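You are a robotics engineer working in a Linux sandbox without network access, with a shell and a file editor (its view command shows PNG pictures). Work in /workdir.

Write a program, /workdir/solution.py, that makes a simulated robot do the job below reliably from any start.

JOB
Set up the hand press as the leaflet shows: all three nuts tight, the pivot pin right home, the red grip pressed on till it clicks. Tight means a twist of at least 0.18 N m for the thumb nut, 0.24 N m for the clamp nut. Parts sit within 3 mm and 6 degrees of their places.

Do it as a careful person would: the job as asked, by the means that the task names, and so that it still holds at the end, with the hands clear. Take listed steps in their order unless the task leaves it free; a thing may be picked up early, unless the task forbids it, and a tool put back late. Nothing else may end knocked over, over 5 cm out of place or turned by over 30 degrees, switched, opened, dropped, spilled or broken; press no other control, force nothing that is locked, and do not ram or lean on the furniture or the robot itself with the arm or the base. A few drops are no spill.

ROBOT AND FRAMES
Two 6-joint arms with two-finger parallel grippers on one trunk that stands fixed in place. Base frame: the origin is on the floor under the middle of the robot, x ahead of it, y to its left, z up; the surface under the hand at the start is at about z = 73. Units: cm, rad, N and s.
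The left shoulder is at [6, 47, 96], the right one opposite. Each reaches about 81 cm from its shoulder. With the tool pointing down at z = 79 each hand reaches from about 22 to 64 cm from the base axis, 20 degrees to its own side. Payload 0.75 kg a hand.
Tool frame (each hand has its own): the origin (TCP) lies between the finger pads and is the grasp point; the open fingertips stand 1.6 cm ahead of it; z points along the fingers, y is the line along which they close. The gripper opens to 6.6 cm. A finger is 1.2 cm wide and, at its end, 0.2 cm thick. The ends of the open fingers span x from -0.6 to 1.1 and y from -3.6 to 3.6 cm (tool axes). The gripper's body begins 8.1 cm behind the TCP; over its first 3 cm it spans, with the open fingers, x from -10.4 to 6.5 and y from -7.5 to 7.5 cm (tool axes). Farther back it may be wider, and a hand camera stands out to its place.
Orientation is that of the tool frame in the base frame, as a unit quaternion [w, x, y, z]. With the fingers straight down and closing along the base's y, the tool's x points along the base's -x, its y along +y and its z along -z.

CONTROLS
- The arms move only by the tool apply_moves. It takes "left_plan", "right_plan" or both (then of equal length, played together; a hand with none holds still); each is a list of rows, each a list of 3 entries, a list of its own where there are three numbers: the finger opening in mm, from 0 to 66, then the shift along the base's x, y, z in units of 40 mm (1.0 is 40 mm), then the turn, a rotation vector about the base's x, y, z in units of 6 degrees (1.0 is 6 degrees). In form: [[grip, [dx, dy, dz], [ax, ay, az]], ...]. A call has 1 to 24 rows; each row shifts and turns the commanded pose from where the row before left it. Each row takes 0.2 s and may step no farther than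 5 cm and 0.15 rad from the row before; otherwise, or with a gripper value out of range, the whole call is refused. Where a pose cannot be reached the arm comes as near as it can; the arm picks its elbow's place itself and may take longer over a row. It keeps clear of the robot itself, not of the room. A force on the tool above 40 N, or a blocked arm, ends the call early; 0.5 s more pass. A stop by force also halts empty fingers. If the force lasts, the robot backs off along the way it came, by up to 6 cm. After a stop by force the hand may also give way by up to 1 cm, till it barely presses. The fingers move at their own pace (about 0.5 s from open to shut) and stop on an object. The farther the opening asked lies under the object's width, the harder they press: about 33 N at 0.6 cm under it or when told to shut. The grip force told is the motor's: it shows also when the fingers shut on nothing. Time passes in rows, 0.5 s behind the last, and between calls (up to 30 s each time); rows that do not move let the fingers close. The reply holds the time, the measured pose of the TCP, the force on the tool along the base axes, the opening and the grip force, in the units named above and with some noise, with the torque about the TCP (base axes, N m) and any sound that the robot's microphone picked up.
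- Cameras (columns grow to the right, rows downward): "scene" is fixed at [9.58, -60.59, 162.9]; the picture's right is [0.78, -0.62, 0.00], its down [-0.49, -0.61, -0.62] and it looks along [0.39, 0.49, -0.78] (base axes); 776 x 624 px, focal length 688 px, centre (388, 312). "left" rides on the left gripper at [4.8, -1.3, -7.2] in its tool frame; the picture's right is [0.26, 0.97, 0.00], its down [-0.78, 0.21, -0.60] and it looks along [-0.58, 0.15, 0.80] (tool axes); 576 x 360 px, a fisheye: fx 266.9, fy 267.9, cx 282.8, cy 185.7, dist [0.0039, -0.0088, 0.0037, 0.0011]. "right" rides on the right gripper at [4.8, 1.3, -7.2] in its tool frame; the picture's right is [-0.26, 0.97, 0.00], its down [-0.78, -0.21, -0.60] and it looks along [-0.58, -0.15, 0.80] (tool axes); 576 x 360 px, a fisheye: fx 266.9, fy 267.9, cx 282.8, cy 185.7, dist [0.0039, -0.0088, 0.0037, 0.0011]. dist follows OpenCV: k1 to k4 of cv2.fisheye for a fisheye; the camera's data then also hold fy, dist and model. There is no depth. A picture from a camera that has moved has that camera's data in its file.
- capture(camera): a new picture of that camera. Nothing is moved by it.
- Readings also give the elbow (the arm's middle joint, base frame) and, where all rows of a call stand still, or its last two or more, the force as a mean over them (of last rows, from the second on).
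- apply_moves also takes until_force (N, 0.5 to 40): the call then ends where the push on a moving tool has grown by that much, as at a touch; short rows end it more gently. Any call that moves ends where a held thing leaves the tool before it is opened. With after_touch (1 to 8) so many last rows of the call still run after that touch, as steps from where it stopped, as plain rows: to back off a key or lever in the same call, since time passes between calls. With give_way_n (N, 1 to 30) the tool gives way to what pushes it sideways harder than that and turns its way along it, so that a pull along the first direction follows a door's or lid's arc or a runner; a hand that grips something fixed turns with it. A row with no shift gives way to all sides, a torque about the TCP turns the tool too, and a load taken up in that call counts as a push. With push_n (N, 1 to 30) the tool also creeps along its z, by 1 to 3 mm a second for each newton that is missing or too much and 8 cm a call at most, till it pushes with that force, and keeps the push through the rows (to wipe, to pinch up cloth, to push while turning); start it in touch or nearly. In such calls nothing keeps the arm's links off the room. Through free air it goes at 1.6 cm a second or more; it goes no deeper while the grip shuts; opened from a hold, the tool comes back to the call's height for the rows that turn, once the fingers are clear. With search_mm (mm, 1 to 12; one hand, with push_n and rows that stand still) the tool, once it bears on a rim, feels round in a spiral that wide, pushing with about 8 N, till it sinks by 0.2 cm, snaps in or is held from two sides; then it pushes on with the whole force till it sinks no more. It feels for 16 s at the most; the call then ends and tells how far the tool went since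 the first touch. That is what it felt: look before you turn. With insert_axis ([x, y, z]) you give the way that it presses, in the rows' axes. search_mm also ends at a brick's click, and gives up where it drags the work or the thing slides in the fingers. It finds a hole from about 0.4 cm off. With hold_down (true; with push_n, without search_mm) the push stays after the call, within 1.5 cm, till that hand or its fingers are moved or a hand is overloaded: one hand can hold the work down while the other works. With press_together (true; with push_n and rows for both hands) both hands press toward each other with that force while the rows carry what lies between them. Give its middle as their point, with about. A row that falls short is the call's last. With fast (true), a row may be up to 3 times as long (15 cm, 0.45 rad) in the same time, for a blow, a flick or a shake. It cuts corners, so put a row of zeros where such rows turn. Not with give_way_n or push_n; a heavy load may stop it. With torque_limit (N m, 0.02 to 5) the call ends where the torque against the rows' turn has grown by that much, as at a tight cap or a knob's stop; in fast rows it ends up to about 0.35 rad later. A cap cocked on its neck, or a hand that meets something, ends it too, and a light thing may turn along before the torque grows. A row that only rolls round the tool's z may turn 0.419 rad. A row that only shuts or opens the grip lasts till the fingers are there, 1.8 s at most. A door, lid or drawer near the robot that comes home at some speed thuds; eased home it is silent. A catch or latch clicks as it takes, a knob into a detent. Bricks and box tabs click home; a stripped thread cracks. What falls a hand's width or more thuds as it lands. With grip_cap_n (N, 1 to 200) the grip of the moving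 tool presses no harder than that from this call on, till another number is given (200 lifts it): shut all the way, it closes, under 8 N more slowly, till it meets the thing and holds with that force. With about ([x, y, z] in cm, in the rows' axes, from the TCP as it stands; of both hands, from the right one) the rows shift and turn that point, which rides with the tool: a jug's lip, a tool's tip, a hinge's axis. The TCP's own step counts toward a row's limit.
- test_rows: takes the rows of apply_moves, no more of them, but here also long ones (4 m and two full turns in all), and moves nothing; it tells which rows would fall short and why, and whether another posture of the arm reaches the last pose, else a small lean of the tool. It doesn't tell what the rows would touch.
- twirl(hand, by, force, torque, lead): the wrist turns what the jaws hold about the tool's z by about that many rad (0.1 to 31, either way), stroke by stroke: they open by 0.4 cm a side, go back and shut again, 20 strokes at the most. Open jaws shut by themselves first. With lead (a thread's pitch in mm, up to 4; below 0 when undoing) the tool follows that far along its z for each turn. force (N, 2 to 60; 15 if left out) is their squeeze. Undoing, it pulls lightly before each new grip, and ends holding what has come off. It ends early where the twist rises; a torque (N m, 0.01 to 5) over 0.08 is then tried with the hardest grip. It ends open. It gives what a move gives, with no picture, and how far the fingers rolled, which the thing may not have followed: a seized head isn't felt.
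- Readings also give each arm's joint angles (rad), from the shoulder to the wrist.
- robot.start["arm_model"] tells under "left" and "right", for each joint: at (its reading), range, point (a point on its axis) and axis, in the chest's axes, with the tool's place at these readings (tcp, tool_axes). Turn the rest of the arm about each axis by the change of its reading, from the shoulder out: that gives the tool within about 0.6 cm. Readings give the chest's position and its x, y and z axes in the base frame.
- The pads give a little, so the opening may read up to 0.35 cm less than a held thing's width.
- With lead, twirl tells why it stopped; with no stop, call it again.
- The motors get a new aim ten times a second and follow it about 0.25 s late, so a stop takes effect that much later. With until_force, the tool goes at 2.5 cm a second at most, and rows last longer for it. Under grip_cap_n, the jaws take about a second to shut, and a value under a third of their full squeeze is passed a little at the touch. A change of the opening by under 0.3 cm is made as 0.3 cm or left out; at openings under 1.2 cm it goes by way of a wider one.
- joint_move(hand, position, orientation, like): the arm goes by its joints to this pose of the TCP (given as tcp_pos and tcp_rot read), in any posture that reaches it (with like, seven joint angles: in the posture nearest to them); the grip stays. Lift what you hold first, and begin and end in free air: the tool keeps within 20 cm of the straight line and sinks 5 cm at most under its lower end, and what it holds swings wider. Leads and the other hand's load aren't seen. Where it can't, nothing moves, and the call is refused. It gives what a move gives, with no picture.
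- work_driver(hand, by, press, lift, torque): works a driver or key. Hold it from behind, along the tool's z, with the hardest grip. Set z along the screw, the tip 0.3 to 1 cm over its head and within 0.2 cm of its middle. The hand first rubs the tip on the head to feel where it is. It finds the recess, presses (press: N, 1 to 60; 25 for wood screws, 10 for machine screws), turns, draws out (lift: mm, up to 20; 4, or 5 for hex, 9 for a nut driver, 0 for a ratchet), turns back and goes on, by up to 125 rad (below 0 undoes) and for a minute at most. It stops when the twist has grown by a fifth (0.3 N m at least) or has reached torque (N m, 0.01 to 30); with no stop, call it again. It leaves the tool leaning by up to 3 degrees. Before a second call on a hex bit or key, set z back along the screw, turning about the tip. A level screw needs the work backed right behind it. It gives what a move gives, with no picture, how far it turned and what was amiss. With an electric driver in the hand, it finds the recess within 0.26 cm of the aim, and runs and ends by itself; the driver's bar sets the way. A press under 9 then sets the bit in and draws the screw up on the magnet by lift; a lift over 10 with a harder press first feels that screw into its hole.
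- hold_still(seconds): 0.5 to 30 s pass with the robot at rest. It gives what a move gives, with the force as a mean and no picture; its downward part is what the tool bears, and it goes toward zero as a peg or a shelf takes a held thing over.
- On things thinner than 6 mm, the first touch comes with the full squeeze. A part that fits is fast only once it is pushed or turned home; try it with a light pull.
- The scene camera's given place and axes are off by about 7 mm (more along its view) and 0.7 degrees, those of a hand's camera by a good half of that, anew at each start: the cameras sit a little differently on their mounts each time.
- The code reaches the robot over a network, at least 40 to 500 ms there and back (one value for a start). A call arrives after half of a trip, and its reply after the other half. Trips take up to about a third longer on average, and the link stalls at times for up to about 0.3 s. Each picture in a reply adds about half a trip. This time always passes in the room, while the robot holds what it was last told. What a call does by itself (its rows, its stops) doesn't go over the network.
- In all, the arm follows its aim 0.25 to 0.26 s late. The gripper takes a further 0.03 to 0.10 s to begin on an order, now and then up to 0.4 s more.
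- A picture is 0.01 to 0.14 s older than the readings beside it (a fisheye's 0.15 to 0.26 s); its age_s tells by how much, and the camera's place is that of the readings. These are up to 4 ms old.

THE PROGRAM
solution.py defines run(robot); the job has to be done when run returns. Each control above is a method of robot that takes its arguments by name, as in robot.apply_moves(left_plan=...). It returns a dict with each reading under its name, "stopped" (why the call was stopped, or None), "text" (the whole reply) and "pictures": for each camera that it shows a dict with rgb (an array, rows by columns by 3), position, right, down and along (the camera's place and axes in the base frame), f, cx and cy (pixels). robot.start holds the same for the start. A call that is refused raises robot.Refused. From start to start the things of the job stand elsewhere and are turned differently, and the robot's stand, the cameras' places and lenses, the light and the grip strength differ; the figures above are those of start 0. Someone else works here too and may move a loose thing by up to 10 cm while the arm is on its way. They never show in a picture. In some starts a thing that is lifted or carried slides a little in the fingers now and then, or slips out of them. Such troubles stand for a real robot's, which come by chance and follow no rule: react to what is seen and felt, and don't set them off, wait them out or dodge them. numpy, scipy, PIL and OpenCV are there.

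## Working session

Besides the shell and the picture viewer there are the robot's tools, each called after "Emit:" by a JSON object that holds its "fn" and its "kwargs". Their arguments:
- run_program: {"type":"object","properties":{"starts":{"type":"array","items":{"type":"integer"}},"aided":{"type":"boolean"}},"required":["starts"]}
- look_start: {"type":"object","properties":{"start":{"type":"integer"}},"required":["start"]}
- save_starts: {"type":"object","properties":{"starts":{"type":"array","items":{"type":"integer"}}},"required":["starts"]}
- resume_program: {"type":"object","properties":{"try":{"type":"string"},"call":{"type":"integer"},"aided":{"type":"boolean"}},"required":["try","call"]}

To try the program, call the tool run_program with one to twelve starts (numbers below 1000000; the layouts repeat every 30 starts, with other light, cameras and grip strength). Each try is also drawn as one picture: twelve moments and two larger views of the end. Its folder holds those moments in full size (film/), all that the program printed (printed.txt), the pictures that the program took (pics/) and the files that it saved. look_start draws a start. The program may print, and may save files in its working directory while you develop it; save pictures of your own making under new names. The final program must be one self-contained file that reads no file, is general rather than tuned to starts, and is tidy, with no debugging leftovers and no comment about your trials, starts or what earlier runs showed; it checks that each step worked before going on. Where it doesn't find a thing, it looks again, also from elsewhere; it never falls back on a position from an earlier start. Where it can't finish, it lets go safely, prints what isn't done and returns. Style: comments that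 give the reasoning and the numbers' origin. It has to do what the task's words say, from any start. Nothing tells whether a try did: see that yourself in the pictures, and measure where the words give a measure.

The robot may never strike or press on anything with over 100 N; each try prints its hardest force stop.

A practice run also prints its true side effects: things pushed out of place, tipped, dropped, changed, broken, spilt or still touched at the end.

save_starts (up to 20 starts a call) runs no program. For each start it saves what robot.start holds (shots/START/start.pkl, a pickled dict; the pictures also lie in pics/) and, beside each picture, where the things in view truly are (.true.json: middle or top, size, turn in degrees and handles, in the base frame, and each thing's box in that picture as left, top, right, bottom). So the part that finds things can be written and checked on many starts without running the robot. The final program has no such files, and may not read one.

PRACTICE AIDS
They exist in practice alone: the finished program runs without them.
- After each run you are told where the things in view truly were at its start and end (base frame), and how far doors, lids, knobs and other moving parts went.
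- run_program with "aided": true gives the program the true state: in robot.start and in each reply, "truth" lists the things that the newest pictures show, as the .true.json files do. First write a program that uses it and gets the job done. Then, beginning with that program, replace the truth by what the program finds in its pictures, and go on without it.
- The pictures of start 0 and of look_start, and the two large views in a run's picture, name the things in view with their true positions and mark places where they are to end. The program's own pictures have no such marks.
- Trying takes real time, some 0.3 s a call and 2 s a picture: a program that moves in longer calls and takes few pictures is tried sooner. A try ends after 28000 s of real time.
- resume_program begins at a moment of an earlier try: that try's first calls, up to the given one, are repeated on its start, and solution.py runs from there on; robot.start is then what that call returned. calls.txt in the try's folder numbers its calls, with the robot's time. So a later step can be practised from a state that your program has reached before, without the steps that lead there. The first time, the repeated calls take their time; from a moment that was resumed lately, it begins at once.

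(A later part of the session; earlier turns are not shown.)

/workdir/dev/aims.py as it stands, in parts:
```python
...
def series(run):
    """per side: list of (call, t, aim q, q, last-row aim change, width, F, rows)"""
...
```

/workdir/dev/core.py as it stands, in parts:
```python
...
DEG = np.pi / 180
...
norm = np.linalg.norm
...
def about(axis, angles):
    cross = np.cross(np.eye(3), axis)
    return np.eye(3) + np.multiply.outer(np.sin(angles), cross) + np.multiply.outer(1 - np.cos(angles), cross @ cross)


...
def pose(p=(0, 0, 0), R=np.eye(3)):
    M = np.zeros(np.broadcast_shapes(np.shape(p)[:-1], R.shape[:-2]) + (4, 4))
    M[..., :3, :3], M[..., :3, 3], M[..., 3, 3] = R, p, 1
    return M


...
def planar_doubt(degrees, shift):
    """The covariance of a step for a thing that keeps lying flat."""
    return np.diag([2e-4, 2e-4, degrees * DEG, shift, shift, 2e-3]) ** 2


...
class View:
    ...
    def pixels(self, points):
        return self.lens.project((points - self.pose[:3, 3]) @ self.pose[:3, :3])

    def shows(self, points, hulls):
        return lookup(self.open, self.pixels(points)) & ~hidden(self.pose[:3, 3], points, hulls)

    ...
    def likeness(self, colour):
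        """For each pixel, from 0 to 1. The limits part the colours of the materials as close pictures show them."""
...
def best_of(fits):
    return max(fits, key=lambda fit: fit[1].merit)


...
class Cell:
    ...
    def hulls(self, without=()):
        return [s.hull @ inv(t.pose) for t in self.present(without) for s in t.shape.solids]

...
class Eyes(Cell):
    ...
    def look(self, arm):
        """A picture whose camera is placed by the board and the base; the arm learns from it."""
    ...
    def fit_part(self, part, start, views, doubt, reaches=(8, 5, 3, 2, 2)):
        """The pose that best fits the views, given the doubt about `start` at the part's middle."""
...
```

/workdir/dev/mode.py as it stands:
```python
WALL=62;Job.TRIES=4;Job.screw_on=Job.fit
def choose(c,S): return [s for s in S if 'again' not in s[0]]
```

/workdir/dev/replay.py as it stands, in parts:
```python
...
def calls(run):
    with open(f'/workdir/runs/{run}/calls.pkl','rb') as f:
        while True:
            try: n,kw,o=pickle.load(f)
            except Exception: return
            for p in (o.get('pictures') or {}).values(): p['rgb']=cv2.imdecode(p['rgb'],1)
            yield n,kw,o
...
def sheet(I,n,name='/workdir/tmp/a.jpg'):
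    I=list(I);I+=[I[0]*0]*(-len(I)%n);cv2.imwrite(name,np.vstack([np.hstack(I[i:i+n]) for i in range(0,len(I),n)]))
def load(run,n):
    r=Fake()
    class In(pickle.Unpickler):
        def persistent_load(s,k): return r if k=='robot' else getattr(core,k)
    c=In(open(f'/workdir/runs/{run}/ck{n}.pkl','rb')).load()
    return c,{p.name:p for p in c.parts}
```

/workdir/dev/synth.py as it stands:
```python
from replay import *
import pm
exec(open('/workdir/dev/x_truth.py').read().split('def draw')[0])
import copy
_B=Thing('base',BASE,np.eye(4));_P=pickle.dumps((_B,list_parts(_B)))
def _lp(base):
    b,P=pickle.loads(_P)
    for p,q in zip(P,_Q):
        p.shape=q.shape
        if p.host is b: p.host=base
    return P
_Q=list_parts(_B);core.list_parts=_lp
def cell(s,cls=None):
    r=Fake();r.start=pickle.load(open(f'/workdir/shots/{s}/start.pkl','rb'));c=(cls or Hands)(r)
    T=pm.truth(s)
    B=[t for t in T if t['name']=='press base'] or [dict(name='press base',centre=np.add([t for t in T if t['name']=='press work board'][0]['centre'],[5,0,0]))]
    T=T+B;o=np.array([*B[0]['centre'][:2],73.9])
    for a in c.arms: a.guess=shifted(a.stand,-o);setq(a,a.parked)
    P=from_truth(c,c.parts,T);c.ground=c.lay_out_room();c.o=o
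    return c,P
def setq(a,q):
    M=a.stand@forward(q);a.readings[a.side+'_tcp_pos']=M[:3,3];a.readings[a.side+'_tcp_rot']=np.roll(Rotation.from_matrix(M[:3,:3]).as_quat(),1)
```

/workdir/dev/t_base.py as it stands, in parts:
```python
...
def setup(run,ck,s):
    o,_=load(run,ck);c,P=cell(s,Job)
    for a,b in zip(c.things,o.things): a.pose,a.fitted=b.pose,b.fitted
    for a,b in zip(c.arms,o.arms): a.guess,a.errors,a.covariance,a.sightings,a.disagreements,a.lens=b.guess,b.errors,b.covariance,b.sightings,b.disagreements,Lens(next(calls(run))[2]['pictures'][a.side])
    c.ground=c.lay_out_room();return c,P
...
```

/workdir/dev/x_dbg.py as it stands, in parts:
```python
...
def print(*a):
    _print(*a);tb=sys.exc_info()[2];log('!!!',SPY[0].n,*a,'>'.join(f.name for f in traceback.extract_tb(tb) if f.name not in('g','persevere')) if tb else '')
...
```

```bash
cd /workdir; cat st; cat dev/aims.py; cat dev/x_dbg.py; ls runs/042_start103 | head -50
```

```text
#!/bin/bash
# ./st run 'step regex' [starts]: the log of one step over starts
r=$1;p=$2;shift;shift
for d in $( [ -n "$1" ] && for s in "$@"; do echo runs/${r}_start$s; done || ls -d runs/${r}_* ); do awk -v p="$p" -v d=${d##*start} '/^=====/{on=($0~p); if(on)print "## " d " " $0; next} on' $d/log.txt; done | grep -v 'CHECKPOINT\|hardest at [0-9]* N$\|Not done' | sed -E 's/; the commanded pose.*//;s/the (left|right) tool went since the first touch:/went/;s/ \| stopped in row [0-9]+ \([a-z ]*\)//;s/ and bears again, or is held from two sides//;s/stops so far[^|]*//;s/=====//;s/measured [0-9. ]*part/meas/;s/examine [0-9. ]*part/exam/;s/([ [-])0\./\1./g;s/-\.0([] ])/0\1/g;s/ cpu [0-9]*$//;s/Setback: //' | cut -c1-170
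from replay import *
def series(run):
    """per side: list of (call, t, aim q, q, last-row aim change, width, F, rows)"""
    S={'left':[],'right':[]};A={}
    with open(f'/workdir/runs/{run}/calls.pkl','rb') as f:
      for i in itertools.count():
        try: n,kw,o=pickle.load(f)
        except Exception: break
        for s in S:
            st=inv(pose([6,47 if s=='left' else -47,96]));Q=lambda p,r:st@pose(p,Rotation.from_quat(np.roll(r,-1)).as_matrix())
            if n=='joint_move' and kw['hand']==s: A[s]=Q(kw['position'],kw['orientation'])
            if n=='apply_moves' and s+'_plan' in kw and s in A:
                H=[A[s]]
                for r in kw[s+'_plan']: H.append(nudged(H[-1],np.r_[np.array(r[2])*6*DEG,np.array(r[1])*4]))
                A[s]=H[-1];M=Q(o[s+'_tcp_pos'],o[s+'_tcp_rot'])
                if o['stopped'] or 'push_n' in kw: A[s]=M
                S[s].append(dict(i=i,t=o['time_s'],aims=inverse(np.array(H)),q=inverse(M),w=o[s+'_gripper_width'],g=kw[s+'_plan'][0][0],F=o[s+'_wrist_force'],odd=bool(o['stopped'] or 'push_n' in kw)))
    return S
def strain(q):
    e,w,t=links(q);return norm(np.stack([e,w,t[...,:3,3]],-2)[...,:2],axis=-1)@[8.2,7.85,4.3]/1050
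if __name__=='__main__':
  import matplotlib
def wrap(cls,name,after):
    f=getattr(cls,name)
    def g(self,*a,**k):
        n=self.robot.n;pre={x.side:x.in_hand for x in getattr(self,'arms',[])};pre['t']=time.process_time();r=f(self,*a,**k);pre['t']=time.process_time()-pre['t'];after(self,r,n,pre,*a,**k);return r
    setattr(cls,name,g)
def f1(x): return '['+' '.join('%.1f'%y for y in x)+']'
def true(c,p,M=None):
    b=c.robot.truth.get(('press work board',False))
    if not b: return ''
    o=np.array([b['centre'][0]+5,b['centre'][1],73.9]);m=place(p.pose if M is None else M,p.shape.centre)
    T=[t for t in c.robot.last_truth+list(c.robot.truth.values()) if KEY.get(t['name']) and p.name.endswith(KEY[t['name']])]
    if not T: return 'T?'
    t=min(T,key=lambda t:norm(t['centre']-o-m));return 'T%s t%d'%(f1(t['centre']-o-m),t['tilt'])
def _m(c,r,n,pre,a):
    views,e=r;p=a.load;snap(c,p.name,views,place(p.pose,p.shape.centre))
    log(c.robot.n,'measured %.2f %.2f part %.2f'%(views[0].support,views[1].support,e.support),f1(step_to(pre[a.side],a.in_hand)*K6))
wrap(Hands,'measure_load',_m)
def _s(a,r,n,pre,goal,way,mouth,tol,force=0):
    f=a.in_hand if a.load else np.eye(4)
    if a.load or a.robot.n-n>20 or r>.15: log(a.robot.n,'feed',a.robot.n-n,f1(step_to(goal@f,a.tool()@f)*K6),'J3 %.0f'%(a.q[2]/DEG),'F',f1(a.read('wrist_force')))
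wrap(Arm,'feed',_s)
wrap(Hands,'plan',lambda c,r,n,pre,p,**k:log(n,'plan',p.name*bool(k),'(%.0f,%.1f)'%(r.skew/DEG,r.gape)*(r.gape!=NARROW),r.arm.side,'final' if r.final else 'park'+f1(r.end[:3,3]),r.width,'tilts',f1([angle((M@r.grasp)[:3,2],-Z)/DEG for M in(r.start,r.end)]),'cpu %.0f'%pre['t']))
def _cu(c,r,n,pre,*a): c.robot.views=r
wrap(Finder,'close_ups',_cu)
wrap(Finder,'survey',lambda c,r,n,pre,a:log(c.robot.n,'survey',len(r),'cpu %.0f'%pre['t']))
_ex=Fitter.examine
def examine(c,p):
    try: return _ex(c,p)
    finally:
        M=p.goal if p.pose is None else p.pose;V=getattr(c.robot,'views',[])
        if V:
            snap(c,'ex_'+p.name,V,place(M,p.shape.centre));e=c.fit_part(p,M,V,1e-8*np.eye(6),(2,))[1]
            log(c.robot.n,'examine %.2f %.2f part %.2f'%(V[0].support,V[1].support,e.support),f1(np.array(p.misfit(M))*[10,10,1/DEG]),true(c,p,M),'base',f1((step_to(np.eye(4),c.base.pose)*K6)[2:5]))
Fitter.examine=examine
_rec=Finder.recognise
def recognise(c,views):
    M=c.missing;t=time.process_time();n=c.robot.n;_rec(c,views)
    log(c.robot.n,'recognise',c.robot.n-n,'cpu %.0f'%(time.process_time()-t),'|'.join(p.name+' '+('MISSING' if p.pose is None else f1(place(p.pose,p.shape.centre))+' t%.0f '%(angle(p.pose[:3,2],Z)/DEG)+true(c,p)) for p in M if len(M)<5 or p.pose is None or __import__('re').search(r'\?|\.[3-9]|[1-9]\.',true(c,p)) or 3<angle(p.pose[:3,2],Z)/DEG%90<83))
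Finder.recognise=recognise
_pers=Job.persevere
def persevere(c,step,*parts):
    checkpoint(c);log('=====',step.__name__,*[p.name for p in parts],'t %.0f cpu %.0f'%(c.readings['time_s'],time.process_time()));_pers(c,step,*parts);c.stage=getattr(c,'stage',0)+1
Job.persevere=persevere
_print=print
def print(*a):
    _print(*a);tb=sys.exc_info()[2];log('!!!',SPY[0].n,*a,'>'.join(f.name for f in traceback.extract_tb(tb) if f.name not in('g','persevere')) if tb else '')
SPY=[]
def run(robot):
    if robot.start['time_s']>0: r,n=open('/workdir/dev/resume.txt').read().split();c=restore(robot,r,int(n))[0];c.readings.update(robot.start)
    else: c=Job(Spy(robot))
    SPY.append(c.robot)
    exec(open('/workdir/dev/mode.py').read(),globals())
    try: c.work(choose(c,list(c.steps()))[getattr(c,'stage',0):])
    except Exception: log('CRASH',traceback.format_exc()[-900:])
    import resource;log('END t %.0f cpu %.0f MB %.0f'%(c.readings['time_s'],time.process_time(),resource.getrusage(0).ru_maxrss/1e3))
calls.pkl
calls.txt
ck0.pkl
ck100.pkl
ck140.pkl
ck182.pkl
ck281.pkl
ck319.pkl
ck352.pkl
ck405.pkl
ck458.pkl
ck549.pkl
ck586.pkl
ck634.pkl
ck768.pkl
ck875.pkl
film
film.png
log.txt
pics
printed.txt
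s118_fence.jpg
s140_ex_fence.jpg
s161_die.jpg
s182_ex_die.jpg
s246_spacer.jpg
s281_ex_spacer.jpg
s303_left_thumb_nut.jpg
s311_left_thumb_nut.jpg
s341_right_thumb_nut.jpg
s377_head.jpg
s405_ex_head.jpg
s436_washer.jpg
s458_ex_washer.jpg
s481_clamp_nut.jpg
s540_clamp_nut.jpg
s571_spring.jpg
s586_ex_spring.jpg
s611_ram.jpg
s634_ex_ram.jpg
s657_lever.jpg
s677_ex_lever.jpg
s682_ex_lever.jpg
s687_ex_lever.jpg
s694_ex_lever.jpg
s746_lever.jpg
s768_ex_lever.jpg
s791_pivot_pin.jpg
s813_pivot_pin.jpg
s845_ex_pivot_pin.jpg
```

```bash
cd /workdir; cat dev/x_log.py dev/x_truth.py; cat dev/tr3.py; cat dbg; cat dev/t_base.py | head -40
```

```text
import pickle,time,sys,traceback
cv2.setNumThreads(1)
np.set_printoptions(precision=2,suppress=True,linewidth=200)
LOG=open('log.txt','w')
def log(*a): __import__("builtins").print(*a,file=LOG,flush=True)
T0=time.time();WALL=100
K6=np.r_[[1/DEG]*3,[10]*3]
class Spy:
    def __init__(s,r): s.r=r;s.start=r.start;s.Refused=r.Refused;s.n=0;s.truth={};s.f=open('calls.pkl','wb');s.keep('start',{},r.start)
    def keep(s,name,kw,out):
        s.last_truth=out.get('truth') or getattr(s,'last_truth',[])
        for t in out.get('truth') or []: s.truth[t['name'],t['name']=='thumb nut' and t['centre'][1]>-2.5]=t
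        o=dict(out);o.pop('text',None)
        if o.get('pictures'): o['pictures']={k:dict(p,rgb=cv2.imencode('.png',p['rgb'])[1]) for k,p in o['pictures'].items()}
        pickle.dump((name,kw,o),s.f);s.f.flush()
    def __getattr__(s,name):
        def call(**kw):
            out=getattr(s.r,name)(**kw);s.n+=1;s.keep(name,kw,out)
            if time.time()-T0>60*WALL: raise RuntimeError('wall limit')
            extra=[l for l in out['text'].split('\n') if l and not l.startswith(('left_','right_','time_s','chest','left joints','right joints','head pan'))]
            if extra and name!='capture': log('   TEXT',s.n,' | '.join(extra)[:300])
            return out
        return call
SHAPES={k:v for k,v in globals().items() if isinstance(v,Shape)}
class _Out(pickle.Pickler):
    def persistent_id(s,o):
        if isinstance(o,Spy): return 'robot'
        if isinstance(o,type) and globals().get(o.__name__) is o and o.__module__==Spy.__module__: return o.__name__
        if isinstance(o,Shape): return [k for k,v in SHAPES.items() if v is o][0]
def checkpoint(c):
    c.reliefs={};n=c.robot.n;log('CHECKPOINT',n)
    with open('ck%d.pkl'%n,'wb') as f: _Out(f).dump(c)
def restore(robot,run,n):
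    r=Spy(robot);r.n=n
    class In(pickle.Unpickler):
        def persistent_load(s,k): return r if k=='robot' else globals()[k]
    c=In(open(f'/workdir/runs/{run}/ck{n}.pkl','rb')).load()
    return c,{p.name:p for p in c.parts}
KEY={'lower die':'die','guide fence':'fence','square spacer':'spacer','press head':'head','thick washer':'washer','return spring':'spring','press ram':'ram','press lever':'lever','pivot pin':'pivot pin','thumb nut':'thumb nut','clamp nut':'clamp nut','lever grip':'red grip'}
def from_truth(c,parts,things):
    base=[t for t in things if t['name']=='press work board'][0];o=c.o=np.array([base['centre'][0]+5,base['centre'][1],73.9])
    P={p.name:p for p in parts}
    for t in things:
        k=KEY.get(t['name'])
        if t['name']=='leaflet':
            c.leaflet.pose=pose([*(t['centre']-o)[:2],TABLE],about(Z,(t['yaw']+90)*DEG))@pose([-9.3,0,0])
        if not k: continue
        M=pose(np.array([*t['centre'][:2],t['foot_top_z'][0]])-o,about(Z,t['yaw']*DEG))
        if k in('head','lever'): M=M@pose(R=about(Z,np.pi/2))
        if k=='head': M=M@pose([5.35,0,0])
        if k=='pivot pin': M=pose(t['centre']-o,about(X,np.pi/2))@pose([0,0,-2.75])
        if k=='thumb nut': k=('left ' if M[1,3]>0 else 'right ')+k
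        P[k].pose=M
    return P
def draw(v,things,z=1,crop=None):
    im=cv2.resize(v.rgb[...,::-1],None,fx=z,fy=z,interpolation=cv2.INTER_CUBIC).copy()
    things=[t for t in things if t.pose is not None]
    for t in things:
        H=[s.hull@inv(o.pose) for o in things if o is not t for s in o.shape.solids]
        for u in v.edges(t.shape,t.pose,H)[1]: cv2.circle(im,tuple(np.round(((u+0.5)*z-0.5)*8).astype(int).tolist()),6,(255,0,255),-1,cv2.LINE_AA,3)
    if crop is not None: im=cv2.getRectSubPix(im,(crop[1],crop[1]),tuple(((v.pixels(crop[0])+.5)*z).clip(0,5000).tolist()))
    return im
def snap(c,name,views,at):
    cv2.imwrite('s%03d_%s.jpg'%(c.robot.n,name.replace(' ','_')),np.hstack([draw(v,c.things,2,(at,480)) for v in views]))
def st(a,tag,goal=None):
    log('%4d %5.0f %-8s'%(a.robot.n,a.readings['time_s'],tag),a.side[0],'err',None if goal is None else step_to(goal,a.tool()@(a.in_hand if a.load else np.eye(4)))*K6,'F',a.read('wrist_force'),'w',a.width)
from replay import *
# tr3 run side a b : radial/tangential/z (mm) relative to call b, aim steps, force
run,s=sys.argv[1:3];s={'l':'left','r':'right'}[s[0]];a,b=map(int,sys.argv[3:5]);L=[]
with open(f'/workdir/runs/{run}/calls.pkl','rb') as f:
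    for i in range(b+1):
        n,kw,o=pickle.load(f)
        if i>=a and n!='capture': L.append((i,kw,o))
p0=np.array(L[-1][2][s+'_tcp_pos']);r=unit((p0-[6,47 if s=='left' else -47,0])*[1,1,0]);R=np.array([r,np.cross(Z,r),Z]);f=lambda v,k=1:' '.join('%5.*f'%(k,x) for x in v)
for i,kw,o in L:
    P=kw.get(s+'_plan',[]);print(i,len(P),'d',f(R@sum(np.array(r[1]) for r in P)*40) if P else '',' p',f(R@(o[s+'_tcp_pos']-p0)*10),' F',f(R@o[s+'_wrist_force'],0),o[s+'_gripper_width'],'push'*('push_n' in kw))
#!/bin/bash
# dev build with logging; ./dbg run n -> resume from that checkpoint
cd /workdir; [ -n "$1" ] && echo "$1 $2" > dev/resume.txt
./build.sh dev/x_log.py dev/x_truth.py dev/x_dbg.py
sed -i 's/^\( *\)tight += \(.*\)$/&;log(self.robot.n,"twist",arm.side[0],np.round(100*np.array(twists)).astype(int),"base",f1((step_to(np.eye(4),self.base.pose)*K6)[2:5]))/' solution.py
python3 -c "import ast;ast.parse(open('/workdir/solution.py').read())"
from synth import *
def setup(run,ck,s):
    o,_=load(run,ck);c,P=cell(s,Job)
    for a,b in zip(c.things,o.things): a.pose,a.fitted=b.pose,b.fitted
    for a,b in zip(c.arms,o.arms): a.guess,a.errors,a.covariance,a.sightings,a.disagreements,a.lens=b.guess,b.errors,b.covariance,b.sightings,b.disagreements,Lens(next(calls(run))[2]['pictures'][a.side])
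    c.ground=c.lay_out_room();return c,P
if __name__=='__main__':
  c,P=setup('040_start77',1197,17);n=P['clamp nut'];n.pose,n.fitted=n.short_of(.3),True;I=[]
  for i,(name,kw,o) in enumerate(calls('040_start77')):
    if name!='capture': c.readings.update(o)
    elif 1440<i<1545:
        c.robot.out=o;c.jostle();v=c.look(c.arms[kw['camera']=='right'])
        e=v.evidence(BASE,c.base.pose,c.hulls([c.base]),2,0*Z);b=v.evidence(BOARD,np.eye(4),c.hulls([c.board]),2,0*Z)
        print(i,'%.2f base %.2f/%.0f board %.2f/%.0f'%(v.support,e.support,e.expected,b.support,b.expected),(step_to(np.eye(4),c.base.pose)*K6)[2:5]);I.append(draw(v,c.things))
  sheet([I[0]]+I[-5:],3)
```

```bash
cd /workdir; grep -n -A12 '^481' runs/042_start103/log.txt | cut -c1-420; grep -h 'TEXT' runs/042_*/log.txt | sed -E 's/TEXT [0-9]+//; s/[0-9.]+/N/g' | sort | uniq -c | sort -rn | cut -c1-330 | head -30
```

```text
61:481 measured 0.86 0.90 part 0.61 [-0.8 1.2 -0.4 -0.3 0.8 -0.4]
62-   TEXT 487 stops so far: 1, the hardest at 40 N | stopped in row 1 (left hand): the force on the tool passed its limit at 40 N (the readings are from after the stop); the commanded pose is now the measured one
63-!!! 487 Setback: the hand met something. fit>start_nut>enter>feed
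64-   TEXT 488 stops so far: 1, the hardest at 40 N
65-   TEXT 489 stops so far: 2, the hardest at 40 N | stopped in row 2 (left hand): the force on the tool passed its limit at 40 N (the readings are from after the stop); the commanded pose is now the measured one
66-   TEXT 490 stops so far: 2, the hardest at 40 N
67-   TEXT 491 stops so far: 2, the hardest at 40 N
68-   TEXT 492 stops so far: 2, the hardest at 40 N
69-   TEXT 493 stops so far: 2, the hardest at 40 N
70-   TEXT 494 stops so far: 2, the hardest at 40 N
71-   TEXT 495 stops so far: 2, the hardest at 40 N
72-   TEXT 496 stops so far: 2, the hardest at 40 N
73-   TEXT 497 stops so far: 2, the hardest at 40 N
    685     stops so far: N, the hardest at N N
      5     heard: snap
      3     the right tool went since the first touch: [-N, -N, -N] | stopped in row N (right hand): it sank and bears again, or is held from two sides; the commanded pose is now the measured one
      2     the right tool went since the first touch: [N, N, -N]
      2     the right tool went since the first touch: [N, -N, -N]
      2     stops so far: N, the hardest at N N | stopped in row N (left hand): the force on the tool passed its limit at N N (the readings are from after the stop); the commanded pose is now the measured one
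      2     stopped in row N (right hand): the held thing left the tool; the commanded pose is now the measured one
      2     heard: thud | stops so far: N, the hardest at N N
      1     the right tool went since the first touch: [N, N, -N] | stops so far: N, the hardest at N N
      1     the right tool went since the first touch: [N, N, -N] | stopped in row N (right hand): it sank and bears again, or is held from two sides; the commanded pose is now the measured one
      1     the right tool went since the first touch: [N, -N, -N] | stopped in row N (right hand): it sank and bears again, or is held from two sides; the commanded pose is now the measured one
      1     the right tool went since the first touch: [-N, N, -N] | stopped in row N (right hand): it sank and bears again, or is held from two sides; the commanded pose is now the measured one
      1     the right tool went since the first touch: [-N, -N, -N]
      1     the left tool went since the first touch: [N, -N, -N]
      1     the left tool went since the first touch: [-N, N, -N]
      1     stops so far: N, the hardest at N N | stopped in row N (right hand): the force on the tool passed its limit at N N (the readings are from after the stop); the commanded pose is now the measured one
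      1     right hand out of reach, approached as far as the arm can: row N (row N: the arm can't take that pose from this posture; short by N cm and N rad)
```

```bash
cd /workdir; ./py tr3.py 042_start103 l 478 494; ./py tr3.py 042_start103 r 478 500
```

```text
478 7 d   0.7  -0.4 -15.0  p  37.7 -59.4  19.2  F    -8     2    -2 3.36 
479 0 d   p  37.8 -59.3  20.2  F    -4     0    -1 3.36 
482 1 d   0.6   2.4 -11.6  p  36.9 -56.6  18.7  F   -24     6    -3 3.36 
483 2 d   0.4  -1.5 -12.0  p  38.7 -55.8  11.8  F     6    -1     5 3.36 
484 1 d  -0.0  -3.1  -3.8  p  38.5 -58.4   7.5  F    -2     0     4 3.36 
485 1 d   0.0  -1.1   0.0  p  37.8 -59.8   5.6  F    -2    -1     1 3.36 
486 1 d   0.5  -0.2  -0.0  p  37.7 -59.9   5.2  F   -15     5    -0 3.36 
487 1 d   0.6  -0.1  -0.0  p  38.3 -60.6   3.4  F    14    -4     3 3.4 
488 0 d   p  38.3 -60.6   3.4  F    13    -4     2 3.4 
489 2 d   2.8  -8.8  52.6  p  39.0 -63.3  13.5  F     9    -4     3 3.4 
490 2 d   2.0  -8.8  28.4  p  40.0 -67.2  38.0  F   -25     8    -6 3.4 
491 0 d   p  40.5 -67.8  40.4  F   -19     5    -4 3.4 
492 0 d   p  40.1 -68.6  41.3  F    12    -3     1 3.4 
493 1 d   0.0   0.0   0.0  p  40.1 -68.6  41.3  F    12    -4     1 3.4 
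494 17 d -39.7  68.6 -34.2  p   0.0   0.0   0.0  F    23     2    -0 3.4 
478 0 d   p   0.3   0.9  21.1  F    -0     0    -0 3.74 
479 19 d 192.6 267.9 -123.2  p 191.0 267.7 -114.9  F    -4     0    -1 3.74 
482 0 d   p 191.0 267.7 -114.5  F    -2     0    -1 3.74 
483 0 d   p 191.0 267.8 -114.3  F    -2    -0    -2 3.74 
484 0 d   p 191.0 267.8 -114.2  F    -3     0    -1 3.74 
485 0 d   p 191.0 267.8 -114.1  F    -2    -0    -1 3.74 
486 0 d   p 191.0 267.9 -114.0  F    -1    -1    -1 3.74 
487 0 d   p 191.0 267.9 -113.9  F     4     1    -1 3.74 
488 2 d  -1.2   1.4  29.2  p 190.6 268.1 -102.3  F    12     3    -5 3.74 
489 0 d   p 190.3 268.4 -102.0  F    -0    -1     0 3.74 
490 0 d   p 190.3 268.4 -102.0  F     0    -1    -1 3.74 
491 19 d -191.5 -269.3  94.0  p   0.1  -0.3  -0.5  F     5     1     2 3.74 
492 0 d   p   0.1  -0.3  -0.4  F     4    -0     2 3.74 
493 0 d   p   0.1  -0.3  -0.4  F     5     1     1 3.74 
494 0 d   p  -0.0  -0.2  -0.3  F     4    -0     1 3.74 
495 0 d   p  -0.0  -0.1  -0.2  F     4    -1     0 3.74 
496 0 d   p  -0.0  -0.1  -0.1  F     3    -0     2 3.74 
497 0 d   p  -0.0  -0.1  -0.1  F     3    -1     1 3.74 
498 0 d   p  -0.0  -0.1  -0.1  F     3    -1     1 3.74 
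499 0 d   p  -0.0  -0.1   0.0  F     3    -1    -0 3.74 
500 0 d   p   0.0   0.0   0.0  F     3     1    -0 3.74 
```

```bash
cd /workdir; cat > /tmp/q.py <<'E'
from aims import *
run,side,a,b=sys.argv[1:5]
for e in series(run)[side]:
    if int(a)<=e['i']<=int(b): print(e['i'],np.round(e['q']/DEG,1),np.round((e['aims'][-1]-e['q'])/DEG,2),np.round(e['F']),e['w'])
E
cp /tmp/q.py dev/q.py; ./py q.py 042_start103 left 476 494; ./st 042 'clamp' 103 | grep -v 'TEXT [0-9]* *$' | head -30
```

```text
476 [-40.3  39.7  63.4  23.2  71.6  72.4] [-0.3  -0.09 -0.93  0.36 -0.5   0.05] [-13.  12.  -1.] 3.36
477 [-51.5  49.5  41.   36.6  63.3 121. ] [-0.2  -0.75 -1.1   0.49 -0.31 -0.69] [-11.  15.  -5.] 3.36
478 [-51.5  50.4  42.8  37.5  61.1 119. ] [-0.19 -1.39 -0.4   0.36 -0.28 -0.43] [-5.  6. -2.] 3.36
482 [-51.1  51.4  40.4  35.8  63.2 121.4] [-0.3   0.33 -1.78  0.56  0.43 -0.61] [-16.  19.  -3.] 3.36
483 [-51.1  52.1  40.4  36.5  62.7 120.5] [-0.48  0.34 -1.02  0.43  0.16 -0.68] [ 4. -4.  5.] 3.36
484 [-51.4  52.4  40.6  36.7  62.5 120. ] [-0.53  0.35 -1.08  0.54  0.15 -0.74] [-2.  1.  4.] 3.36
485 [-51.5  52.5  40.9  36.9  62.4 119.7] [-0.46  0.45 -1.64  0.31  0.39 -0.39] [-2.  1.  1.] 3.36
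486 [-51.5  52.4  41.   36.9  62.3 119.6] [-0.45  0.7  -2.19  0.22  0.63 -0.19] [-9. 13. -0.] 3.36
487 [-51.5  52.9  40.5  36.6  62.5 119.7] [-0.47  0.54 -2.12  0.49  0.65 -0.13] [  9. -12.   3.] 3.4
489 [-51.7  53.6  36.8  35.3  65.2 120.9] [-0.6  -2.73 -1.57  0.48  0.37  0.31] [ 5. -8.  3.] 3.4
490 [-51.9  53.8  31.9  34.1  68.5 122.7] [-0.48  0.66 -1.84  0.15  0.85  0.46] [-16.  22.  -6.] 3.4
493 [-52.   53.8  31.3  33.7  68.8 123.1] [ 0.01 -1.93 -0.23  0.3  -0.19 -0.3 ] [  7. -11.   1.] 3.4
494 [-30.8  40.6  60.5 -25.6  54.  114.3] [ 0.12 -3.11  0.51 -0.48 -0.55 -0.23] [ 20. -12.  -0.] 3.4
## 103  fit clamp nut t 885
458 plan   left final 3.4 tilts [42.0 42.0]
481 meas .61 [-.8 1.2 -.4 -.3 .8 -.4]
!!! 487 the hand met something. fit>start_nut>enter>feed
504 feed 9 [-.2 -.5 .3 .9 -1.1 5.3] J3 78 F [-13.6 5.9 10.3]
511 plan   left final 3.4 tilts [42.0 48.0]
540 meas .67 [-.8 -2.6 1.1 -.4 0 -1.2]
544 feed 4 [.2 .6 .3 -.1 .3 .4] J3 38 F [-21.0 24.6 -2.9]
```

```bash
cd /workdir; ./st 042 'lay_out|take_stock' 105 115 | head -60
```

```text
## 105  take_stock t 0
53 survey 16
60 recognise 7 cpu 33 
## 105  lay_out t 189
94 plan spring (24,2.2) left park[-16.6 7.0 1.1] 2.2 tilts [48.2 6.0]
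128 feed 16 [-1.2 -1.1 .3 9.8 -5.9 .3] J3 91 F [-1.2 6.4 22.3]
!!! 134 the spring isn't where it was left. lay_out>carry_out>set_down>check
142 survey 3
152 recognise 10 cpu 10 spring MISSING
222 survey 31
239 recognise 17 cpu 30 spring MISSING
!!! 239 the spring is not to be seen. lay_out>take_stock
251 survey 4
268 recognise 17 cpu 17 spring MISSING
337 survey 29
354 recognise 17 cpu 22 spring MISSING
!!! 354 the spring is not to be seen. lay_out>take_stock
362 survey 3
367 recognise 5 cpu 8 spring MISSING
440 survey 32
446 recognise 6 cpu 20 spring MISSING
!!! 446 the spring is not to be seen. lay_out>take_stock
## 115  take_stock t 0
53 survey 15
53 recognise 0 cpu 32 
## 115  lay_out t 124
79 feed 22 [.4 .6 .0 .8 .7 .1] J3 60 F [-7.6 6.7 4.2]
!!! 90 no hand can get at the spring. lay_out>make_way
!!! 91 no hand can get at the spring. lay_out>make_way
!!! 92 no hand can get at the spring. lay_out>make_way
!!! 93 no hand can get at the spring. lay_out>make_way
```

```bash
cd /workdir; cat dev/replay.py | head -50; cat > dev/tru.py <<'E'
from replay import *
run,name=sys.argv[1:3];last=None
with open(f'/workdir/runs/{run}/calls.pkl','rb') as f:
  o0=None
  for i in itertools.count():
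    try: n,kw,o=pickle.load(f)
    except Exception: break
    for t in o.get('truth') or []:
        if t['name']=='press work board' and o0 is None: o0=np.array([t['centre'][0]+5,t['centre'][1],73.9])
    for t in o.get('truth') or []:
        if name in t['name'] and o0 is not None:
            v=np.round(np.r_[t['centre']-o0,t['tilt'],t['yaw']],1)
            if last is None or np.abs(v-last)[:3].max()>.25: print(i,n,v);last=v
E
./py tru.py 042_start105 spring | head -30; ./py tr3.py 042_start105 l 96 130
```

```text
import os;os.environ['OMP_NUM_THREADS']='1';os.environ['OPENBLAS_NUM_THREADS']='1'
import sys,pickle,time,glob,json
from core import *
import core
cv2.setNumThreads(1)
np.set_printoptions(precision=2,suppress=True,linewidth=200)
K6=np.r_[[1/DEG]*3,[10]*3]
def calls(run):
    with open(f'/workdir/runs/{run}/calls.pkl','rb') as f:
        while True:
            try: n,kw,o=pickle.load(f)
            except Exception: return
            for p in (o.get('pictures') or {}).values(): p['rgb']=cv2.imdecode(p['rgb'],1)
            yield n,kw,o
class Fake:
    def capture(s,camera): return s.out
def replay(run,cls=None,n=99):
    it=calls(run);r=Fake();r.start=next(it)[2];c=(cls or Eyes)(r);V=[]
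    for name,kw,o in it:
        if name=='capture':
            r.out=o;V.append(c.look(c.arms[kw['camera']=='right']))
            if len(V)>=n: break
        else: c.readings.update(o)
    return c,V
def draw(v,things,z=1,crop=None):
    im=cv2.resize(v.rgb[...,::-1],None,fx=z,fy=z,interpolation=cv2.INTER_CUBIC).copy()
    things=[t for t in things if t.pose is not None]
    for t in things:
        H=[s.hull@inv(o.pose) for o in things if o is not t for s in o.shape.solids]
        for u in v.edges(t.shape,t.pose,H)[1]: cv2.circle(im,tuple(np.round(((u+0.5)*z-0.5)*8).astype(int).tolist()),6,(255,0,255),-1,cv2.LINE_AA,3)
    if crop is not None: im=cv2.getRectSubPix(im,(crop[1],crop[1]),tuple(((v.pixels(crop[0])+.5)*z).clip(0,5000).tolist()))
    return im
def sheet(I,n,name='/workdir/tmp/a.jpg'):
    I=list(I);I+=[I[0]*0]*(-len(I)%n);cv2.imwrite(name,np.vstack([np.hstack(I[i:i+n]) for i in range(0,len(I),n)]))
def load(run,n):
    r=Fake()
    class In(pickle.Unpickler):
        def persistent_load(s,k): return r if k=='robot' else getattr(core,k)
    c=In(open(f'/workdir/runs/{run}/ck{n}.pkl','rb')).load()
    return c,{p.name:p for p in c.parts}
0 start [13.7 -1.5  0.1 90.  90. ]
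109 apply_moves [ 14.2  -1.9   0.2  90.  113. ]
110 apply_moves [ 13.6  -1.9   3.   90.  113. ]
111 apply_moves [ -3.5  -2.1  20.4 103.  130. ]
112 apply_moves [-15.9   7.9   2.8  87.  151. ]
113 apply_moves [-16.    8.    1.9  87.  151. ]
115 apply_moves [-16.    8.2   1.6  87.  151. ]
118 apply_moves [-15.8   8.1   1.2  87.  151. ]
123 apply_moves [-15.6   7.8   1.1  90.  150. ]
127 apply_moves [-15.3   7.6   1.1  90.  150. ]
129 apply_moves [-15.6   7.7   1.   90.  150. ]
96 0 d   p -214.3 265.6 272.6  F     1     0    -1 6.59 
97 21 d 438.4 -79.8 -265.7  p 218.4 183.5  -9.8  F    -2     0     0 4.59 
99 1 d  -2.0   2.5 -12.3  p 217.3 187.2 -10.8  F   -19    -9     5 4.59 
100 2 d   2.0   0.3  -7.1  p 218.6 188.2 -19.2  F   -19    -8     6 4.59 
101 2 d   0.1  -1.1  -8.0  p 218.6 187.7 -27.1  F   -19    -8     7 4.59 
102 2 d   0.0  -0.7  -4.3  p 220.1 187.5 -27.5  F     2     1     3 4.59 
103 1 d  -1.0  -0.7  -4.1  p 219.5 186.7 -32.4  F    -6    -2     4 4.59 
104 1 d  -0.7  -0.1  -2.0  p 219.1 186.3 -34.8  F     6     2     2 4.59 
105 1 d   0.0   0.0  -2.0  p 219.1 186.2 -35.1  F    -2     0     4 4.59 
106 1 d   0.0   0.0  -2.0  p 218.8 186.3 -36.1  F    -4    -1     5 4.59 
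107 1 d   0.0   0.0  -2.0  p 217.3 185.5 -41.8  F   -14    -7     7 4.59 
108 1 d   0.0   0.0  -1.9  p 216.7 185.2 -44.8  F   -17    -7     8 4.59 
109 2 d   0.0   0.0   0.0  p 217.5 185.1 -44.4  F   -12    -7     6 2.15 
110 4 d   1.1  -4.4  56.5  p 215.4 180.6 -15.6  F    21    10    -8 2.15 
111 18 d -98.2 -143.1 165.4  p 126.8  41.7 161.9  F    16     2    -1 2.15 
112 17 d -130.8 -45.5 -188.7  p -11.9  -6.0 -11.3  F    -5     0    -2 2.15 
113 2 d  -5.2   0.3 -17.2  p -12.6  -6.2 -20.0  F    -4     0     4 2.15 
114 1 d   1.1   0.9   0.0  p -12.6  -5.7 -20.1  F    -5    -1     3 2.15 
115 1 d   1.1   0.6  -2.0  p -14.1  -4.7 -23.5  F   -10     1     4 2.15 
116 1 d   2.2  -0.1  -0.0  p -11.8  -4.5 -24.1  F   -13    -1     3 2.15 
117 1 d   0.0  -0.0  -2.0  p -12.1  -4.5 -25.5  F   -11    -0     3 2.15 
118 1 d   0.0  -0.0  -2.0  p -12.0  -4.3 -27.1  F    -9     0     4 2.15 
119 1 d   0.0  -0.0  -2.0  p -11.7  -4.5 -27.9  F   -11     0     7 2.15 
120 1 d  -0.0  -0.0  -2.1  p -11.1  -4.4 -28.1  F   -12     0    10 2.15 
121 1 d  -0.0  -0.0  -2.2  p -10.3  -3.8 -28.6  F   -11     1    10 2.15 
122 1 d  -0.0  -0.0  -2.5  p  -9.2  -2.7 -29.7  F   -11     1    13 2.15 
123 1 d  -0.0  -0.0  -3.0  p  -7.6  -2.4 -30.5  F    -8     3    12 2.15 
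124 1 d  -0.0  -0.0  -3.4  p  -6.0  -2.0 -31.4  F   -11     2    17 2.15 
125 1 d  -0.0  -0.0  -3.9  p  -4.9  -1.8 -32.3  F    -9     2    20 2.15 
126 1 d  -0.0  -0.0  -3.4  p  -3.2  -1.1 -33.7  F   -12     2    21 2.15 
127 1 d  -0.0  -0.0  -2.0  p  -2.0  -0.7 -34.4  F   -10     3    22 2.15 
128 1 d  -0.0  -0.0  -1.3  p  -1.4  -0.5 -35.2  F    -6     3    22 2.15 
129 2 d   0.0   0.0   0.0  p  -4.3  -1.8 -44.2  F    -3     1    16 3.44 
130 6 d  17.2   6.1  73.8  p   0.0   0.0   0.0  F    -1    -0    -7 3.44 
```

```bash
cd /workdir; cat src/e_vision.py; grep -n SPRING src/d_parts.py; ls runs/042_start105/ck* runs/042_start115/ck*
```

```text
# ---------------------------------------------------------------- pictures

class Lens:
    """A hand camera's fisheye, after OpenCV's model."""

    def __init__(self, picture):
        self.size = np.array(picture["rgb"].shape[1::-1])
        self.focal = np.array([picture["f"], picture["fy"]])
        self.centre = np.array([picture["cx"], picture["cy"]]) - 0.5    # counted from a pixel's middle
        self.terms = np.r_[picture["dist"][::-1], 1]
        self.lit = self.open_area([])
        # The ray through every third pixel; the distortion is under a pixel and left out here.
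        v, u = ((grid(*[np.arange(1, n, 3) for n in self.size[::-1]]) - self.centre[::-1]) / self.focal[::-1]).T
        self.rays = (rot(np.c_[-v, u, 0 * u]) @ Z).reshape(self.size[1] // 3, -1, 3)

    def project(self, points):
        across = np.hypot(points[..., :1], points[..., 1:2]) + 1e-9
        off_axis = np.arctan2(across, points[..., 2:])
        bent = off_axis * np.polyval(self.terms, np.minimum(off_axis ** 2, 2.2))
        return points[..., :2] * (bent / across) * self.focal + self.centre

    def open_area(self, bodies):
        """The pixels inside the lens's dark rim that none of these convex bodies covers."""
        area = np.zeros(self.size[::-1], np.uint8)
        cv2.circle(area, self.centre.astype(int).tolist(), int(1.08 * self.focal[0]), 1, -1)
        cv2.rectangle(area, (0, 0), (self.size - 1).tolist(), 0, 7)
        for points in bodies:
            ahead = points[angle(points, Z) < 80 * DEG]
            if len(ahead) > 2:
                cv2.fillConvexPoly(area, cv2.convexHull(self.project(ahead).astype(np.int32)), 0)
        return cv2.erode(area, np.ones((7, 7))) > 0


def lookup(image, pixels):
    at = (pixels + 0.5).astype(int)
    return image[at[..., 1].clip(0, image.shape[0] - 1), at[..., 0].clip(0, image.shape[1] - 1)]


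def blurred(image, sigma):
    return cv2.GaussianBlur(image.astype(np.float32), (0, 0), sigma)


def above(values, limit, width):
    """A soft comparison, from 0 to 1."""
    return 0.5 + 0.5 * np.tanh((values - limit) / width)


class View:
    """One picture, with the pose of its camera and the parts of the robot that were in its way."""
    FAINT = 0.035       # a step of this share of the brightness per pixel is just above grain

    def __init__(self, rgb, lens, camera, bodies):
        self.rgb, self.lens, self.pose = rgb, lens, camera
        self.open = lens.open_area(bodies)
        self.robot = grown([hull_of(points) for points in bodies], 0.15)
        self.wood = np.array([205, 175, 125])

    def pixels(self, points):
        return self.lens.project((points - self.pose[:3, 3]) @ self.pose[:3, :3])

    def shows(self, points, hulls):
        return lookup(self.open, self.pixels(points)) & ~hidden(self.pose[:3, 3], points, hulls)

    def balance(self, hulls):
        """Take the bare board as the measure for brightness and colour cast."""
        points = grid(np.arange(*BOARD_X), np.arange(*BOARD_Y), [0.05])
        points = points[self.shows(points, hulls)]
        if len(points) > 50:
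            self.wood = np.percentile(lookup(self.rgb, self.pixels(points)), 60, axis=0)
        self.tint_map.cache_clear()

    @functools.lru_cache(4)
    def channels(self):
        """Brightness and two colour differences, and the brightness of the surroundings."""
        mix = np.array([[0.33, 0.33, 0.33], [0.8, -0.8, 0], [0.35, 0.35, -0.7]]) / 255
        image = blurred(cv2.transform(np.float32(self.rgb), mix), 0.6)
        return image, blurred(image[..., 0], 3) + 0.15

    def likeness(self, colour):
        """For each pixel, from 0 to 1. The limits part the colours of the materials as close pictures show them."""
        red, green, blue = cv2.split(cv2.log((blurred(self.rgb, 0.8) + 8) / np.float32(self.wood + 8)))
        light, warm, cold = (red + green + blue) / 3, red - green, blue - green
        if colour == "wood":
            return above(warm, -0.14, 0.04) * above(cold, -0.3, 0.1) * above(-cold, -0.24, 0.05)
        if colour == "green":
            return (above(-warm, 0.4, 0.1) + above(-warm - cold, 0.58, 0.08)) / 2    # the table is a duller green
        if colour == "brass":
            return above(-cold, 0.25, 0.1) * above(-warm, -0.4, 0.1)
        if colour == "red":
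            return above(warm, 0.45, 0.15)
        if colour == "glitter":     # wire mirrors all round it, in thin bright lines
            lines = cv2.morphologyEx(light, cv2.MORPH_TOPHAT, np.ones((9, 9), np.uint8))
            wire = above(blurred(lines, 3), 0.1, 0.04) * above(cold - warm, 0.1, 0.07)
            return cv2.morphologyEx(wire, cv2.MORPH_CLOSE, np.ones((9, 9), np.uint8))
        neutral = above(warm, -0.3, 0.04) * above(warm + cold, -0.14, 0.06)
        grey = neutral * above(cold - warm, 0.16, 0.07)
        if colour == "dark":    # from above it mirrors the ceiling
            return np.maximum(grey * above(-light, 0.1, 0.2), neutral * above(-light, 1, 0.15) * above(-warm, -0.2, 0.1))
        return grey * above(light, -0.5, 0.2)

    @functools.lru_cache(30)
    def tint_map(self, colour, blur):
        return np.float16(blurred(self.likeness(colour) * self.open, blur) / (blurred(self.open, blur) + 1e-3))

    @functools.lru_cache(24)
    def edge_map(self, blur):
        """The edges with their direction doubled, so that clutter cancels in the blur."""
        image, level = self.channels()
        gx, gy = cv2.Sobel(image, -1, 1, 0, scale=1 / 8), cv2.Sobel(image, -1, 0, 1, scale=1 / 8)
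        xx, xy, yy = [cv2.transform(product, np.ones((1, 3))) for product in (gx * gx, gx * gy, gy * gy)]
        weight = self.open / (xx + yy + (self.FAINT * level) ** 2)
        return np.float16(blurred(cv2.merge([(xx - yy) * weight, 2 * xy * weight]), blur / 2) * (1 + blur / 6))

    def trace(self, middles, directions):
        """Pixel, outward normal and length of edge pieces given in the camera's frame."""
        a, b = self.lens.project(middles - directions / 2), self.lens.project(middles + directions / 2)
        return (a + b) / 2, unit(b - a)[:, ::-1] * [-1, 1], norm(b - a, axis=1)

    def rate(self, shape, poses, blur):
        """For each pose: the length of outline that the picture bears out, and the length in view."""
        stride = slice(None, None, 1 + 2 * (len(shape.pieces) // (1400 if blur < 3 else 500)))
        middles, directions, first, second = shape.pieces[stride].swapaxes(0, 1)
        seen_from = inv(self.pose) @ poses
        eyes = inv(seen_from)[:, :3, 3]
        facing = eyes @ first.T > dot(middles, first), eyes @ second.T > dot(middles, second)
        which, piece = np.nonzero(facing[0] != facing[1])
        R, side = seen_from[which, :3, :3], np.where(facing[0][which, piece], 1, -1)[:, None]
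        pixel, outward, length = self.trace(np.einsum("nij,nj->ni", R, middles[piece]) + seen_from[which, :3, 3],
                                            np.einsum("nij,nj->ni", R, directions[piece] * side))
        tint, edges = self.tint_map(shape.colour, blur), self.edge_map(blur)
        nx, ny = outward.T
        edge = dot(lookup(edges, pixel), np.c_[nx * nx - ny * ny, 2 * nx * ny])
        inner, outer = [lookup(tint, pixel + k * blur * outward).astype(float) for k in (-1, 1)]
        length *= lookup(self.open, pixel)
        found = edge * (0.25 + 0.25 * inner) + 0.5 * (inner - outer)
        return np.array([np.bincount(which, length * share, len(poses)) for share in (found, 1)])

    def edges(self, shape, M, hulls):
        """The edge pieces that should show: points, pixels, normals, lengths and weights."""
        eye = place(inv(M), self.pose[:3, 3])
        first, second = dot((eye - shape.pieces[:, :1]), shape.pieces[:, 2:]).T > 0
        weight = np.where(first != second, 1, shape.creases * first)
        keep = np.flatnonzero(weight)
        for i, solid in enumerate(shape.solids):
            behind = hidden(eye, shape.pieces[keep, 0], grown([solid.hull], -0.07))
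            keep = keep[~behind | (shape.owners[keep] == i)]
        seen_from = inv(self.pose) @ M
        points, near = place(M, shape.pieces[keep, 0]), place(seen_from, shape.pieces[keep, 0])
        pixel, normal, length = self.trace(near, shape.pieces[keep, 1] @ seen_from[:3, :3].T)
        free = lookup(self.lens.lit, pixel)
        free[free] = ~(hidden(np.zeros(3), near[free], self.robot)
                       | hidden(self.pose[:3, 3], points[free], grown(hulls, -0.04)))
        length = np.minimum(length, 8)
        return points[free], pixel[free], normal[free], length[free], (weight[keep] * length / 4)[free]

    def probe(self, pixel, normal, length, reach):
        """How far along each normal the picture has an edge, and how distinct that is (0 to 1)."""
        image, level = self.channels()
        steps = np.arange(-reach - 1, reach + 1.01, 0.5)
        line = pixel[:, None] + steps[:, None] * normal[:, None]
        aside = (normal[:, ::-1] * [1, -1] * length[:, None] / 3)[:, None]
        profile = sum(cv2.remap(image, np.float32(line + k * aside), None, cv2.INTER_CUBIC,
                                borderMode=cv2.BORDER_REPLICATE) for k in (-1, 0, 1)) / 3
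        slope = norm(profile[:, 2:] - profile[:, :-2], axis=2) / lookup(level, pixel)[:, None]
        a, b, c, steps = slope[:, :-2], slope[:, 1:-1], slope[:, 2:], steps[2:-2]
        distinct = b * b / (b * b + self.FAINT ** 2) * ((b >= a) & (b > c))
        best = np.arange(len(b)), (distinct * np.sqrt(b) * np.exp(-1.5 * (steps / reach) ** 2)).argmax(1)
        between = (0.25 * (c - a) / np.maximum(2 * b - a - c, 1e-6)).clip(-0.25, 0.25)
        return steps[best[1]] + between[best], distinct[best]

    def evidence(self, shape, M, hulls, reach, pivot):
        """What the edges say about a step of the shape about the pivot."""
        points, pixel, normal, length, weight = self.edges(shape, M, hulls)
        if not len(points):
            return Evidence()
        offset, distinct = self.probe(pixel, normal, length, reach)
        gain = np.stack([dot(self.pixels(points + 1e-3 * a) - self.pixels(points), normal) * 1e3
                         for a in (X, Y, Z)], 1)
        J = np.c_[np.cross(points - pivot, gain), gain]
        # An edge is found to 0.25 px, but neighbours err alike, so each counts as good to 0.6 px.
        trust = weight * distinct / (1 + (2.5 * offset / reach) ** 2) ** 2 / 0.6 ** 2
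        return Evidence(J.T @ (J * trust[:, None]), J.T @ (trust * offset),
                        weight @ (distinct * np.exp(-(offset / 1.2) ** 4)), weight.sum())


@dataclasses.dataclass
class Evidence:
    """Normal equations for a step, and how much of the expected edge length was found."""
    information: np.ndarray = dataclasses.field(default_factory=lambda: np.zeros((6, 6)))
    pull: np.ndarray = dataclasses.field(default_factory=lambda: np.zeros(6))
    found: float = 0.0
    expected: float = 0.0

    def __add__(self, other):
        return Evidence(self.information + other.information, self.pull + other.pull,
                        self.found + other.found, self.expected + other.expected)

    def through(self, slopes):
        return Evidence(slopes.T @ self.information @ slopes, slopes.T @ self.pull, self.found, self.expected)

    @property
    def merit(self):
        return self.found - 0.3 * self.expected

    @property
    def support(self):
        return self.found / (self.expected + 2)


def best_of(fits):
    return max(fits, key=lambda fit: fit[1].merit)


def evolve(rate, doubt, count, blurs):
    """The best rated step within the doubt: keep the best few and scatter new ones round them, ever closer."""
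    steps = random.multivariate_normal(np.zeros(6), doubt, count)
    for stage, blur in enumerate(blurs):
        best = steps[np.argsort(0.002 * dot(steps @ inv(doubt), steps) - rate(steps, blur))[:12]]
        parents = np.repeat(best, min(count // 20, 25), axis=0)
        # Differences between good steps point along the valley in which the best one lies.
        along = random.permutation(parents) - random.permutation(parents)
        scatter = random.multivariate_normal(np.zeros(6), doubt, len(parents)) * 0.3 * 0.55 ** stage
        steps = np.vstack([best, parents + 0.4 * along + scatter])
    return best[0]
40:SPRING = Shape("glitter", rod(1.06, (0, 2.2)), rim((0, 0, 2.2), 0.85), rim((0, 0, 0), 0.85, facing=180))
runs/042_start105/ck0.pkl
runs/042_start105/ck446.pkl
runs/042_start105/ck60.pkl
runs/042_start115/ck0.pkl
runs/042_start115/ck53.pkl
runs/042_start115/ck93.pkl
```

```bash
cd /workdir; cat > dev/t_spr.py <<'E'
from t_base import *
def views(run,ck,lay,a,b):
    c,P=setup(run,ck,lay);V=[]
    for i,(name,kw,o) in enumerate(calls(run)):
        if i>b: break
        if name!='capture': c.readings.update(o)
        elif a<=i:
            c.robot.out=o;v=c.look(c.arms[kw['camera']=='right']);v.i=i;V.append(v)
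    return c,P,V
if __name__=='__main__':
  c,P,V=views('042_start105',446,15,130,222);p=P['spring'];at=np.array([-15.6,7.7,1.06])
  print(p.rests[1])
  W=[v for v in V if v.shows(at[None],c.hulls()).all() and norm(v.pose[:3,3]-at)<40]
  M=pose(at*[1,1,0],about(Z,150*DEG))@p.rests[1]
  best=best_of(c.fit_part(p,pose(at*[1,1,0],about(Z,y*DEG))@p.rests[1],W[:5],planar_doubt(8,.3)) for y in range(0,180,15))
  print(best[0],best[1].support);p.pose=best[0]
  I=[];J=[]
  for v in W[:6]:
    u=v.pixels(at);crop=lambda im:cv2.resize(cv2.getRectSubPix(im,(70,70),tuple(u.tolist())),None,fx=3,fy=3,interpolation=cv2.INTER_CUBIC)
    I.append(crop(v.rgb[...,::-1].copy()));J.append(crop(cv2.cvtColor(np.uint8(255*v.likeness('glitter')),cv2.COLOR_GRAY2BGR)))
    e=c.fit_part(p,p.pose,[v],1e-8*np.eye(6),(2,))[1];print(v.i,round(norm(v.pose[:3,3]-at)),'%.2f %.0f'%(e.support,e.expected))
  sheet(I+J,6)
E
./py t_spr.py
```

```text
[[ 0.    0.    1.   -1.1 ]
 [ 0.    1.    0.   -0.  ]
 [-1.    0.    0.    1.06]
 [ 0.    0.    0.    1.  ]]
[[ -0.    -0.85   0.52 -16.15]
 [ -0.     0.52   0.85   6.77]
 [ -1.    -0.    -0.     1.06]
 [  0.     0.     0.     1.  ]] 0.5156711379374229
132 15 0.39 68
134 20 0.47 52
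137 33 0.64 30
140 35 0.65 32
142 30 0.48 33
144 17 0.39 56
```

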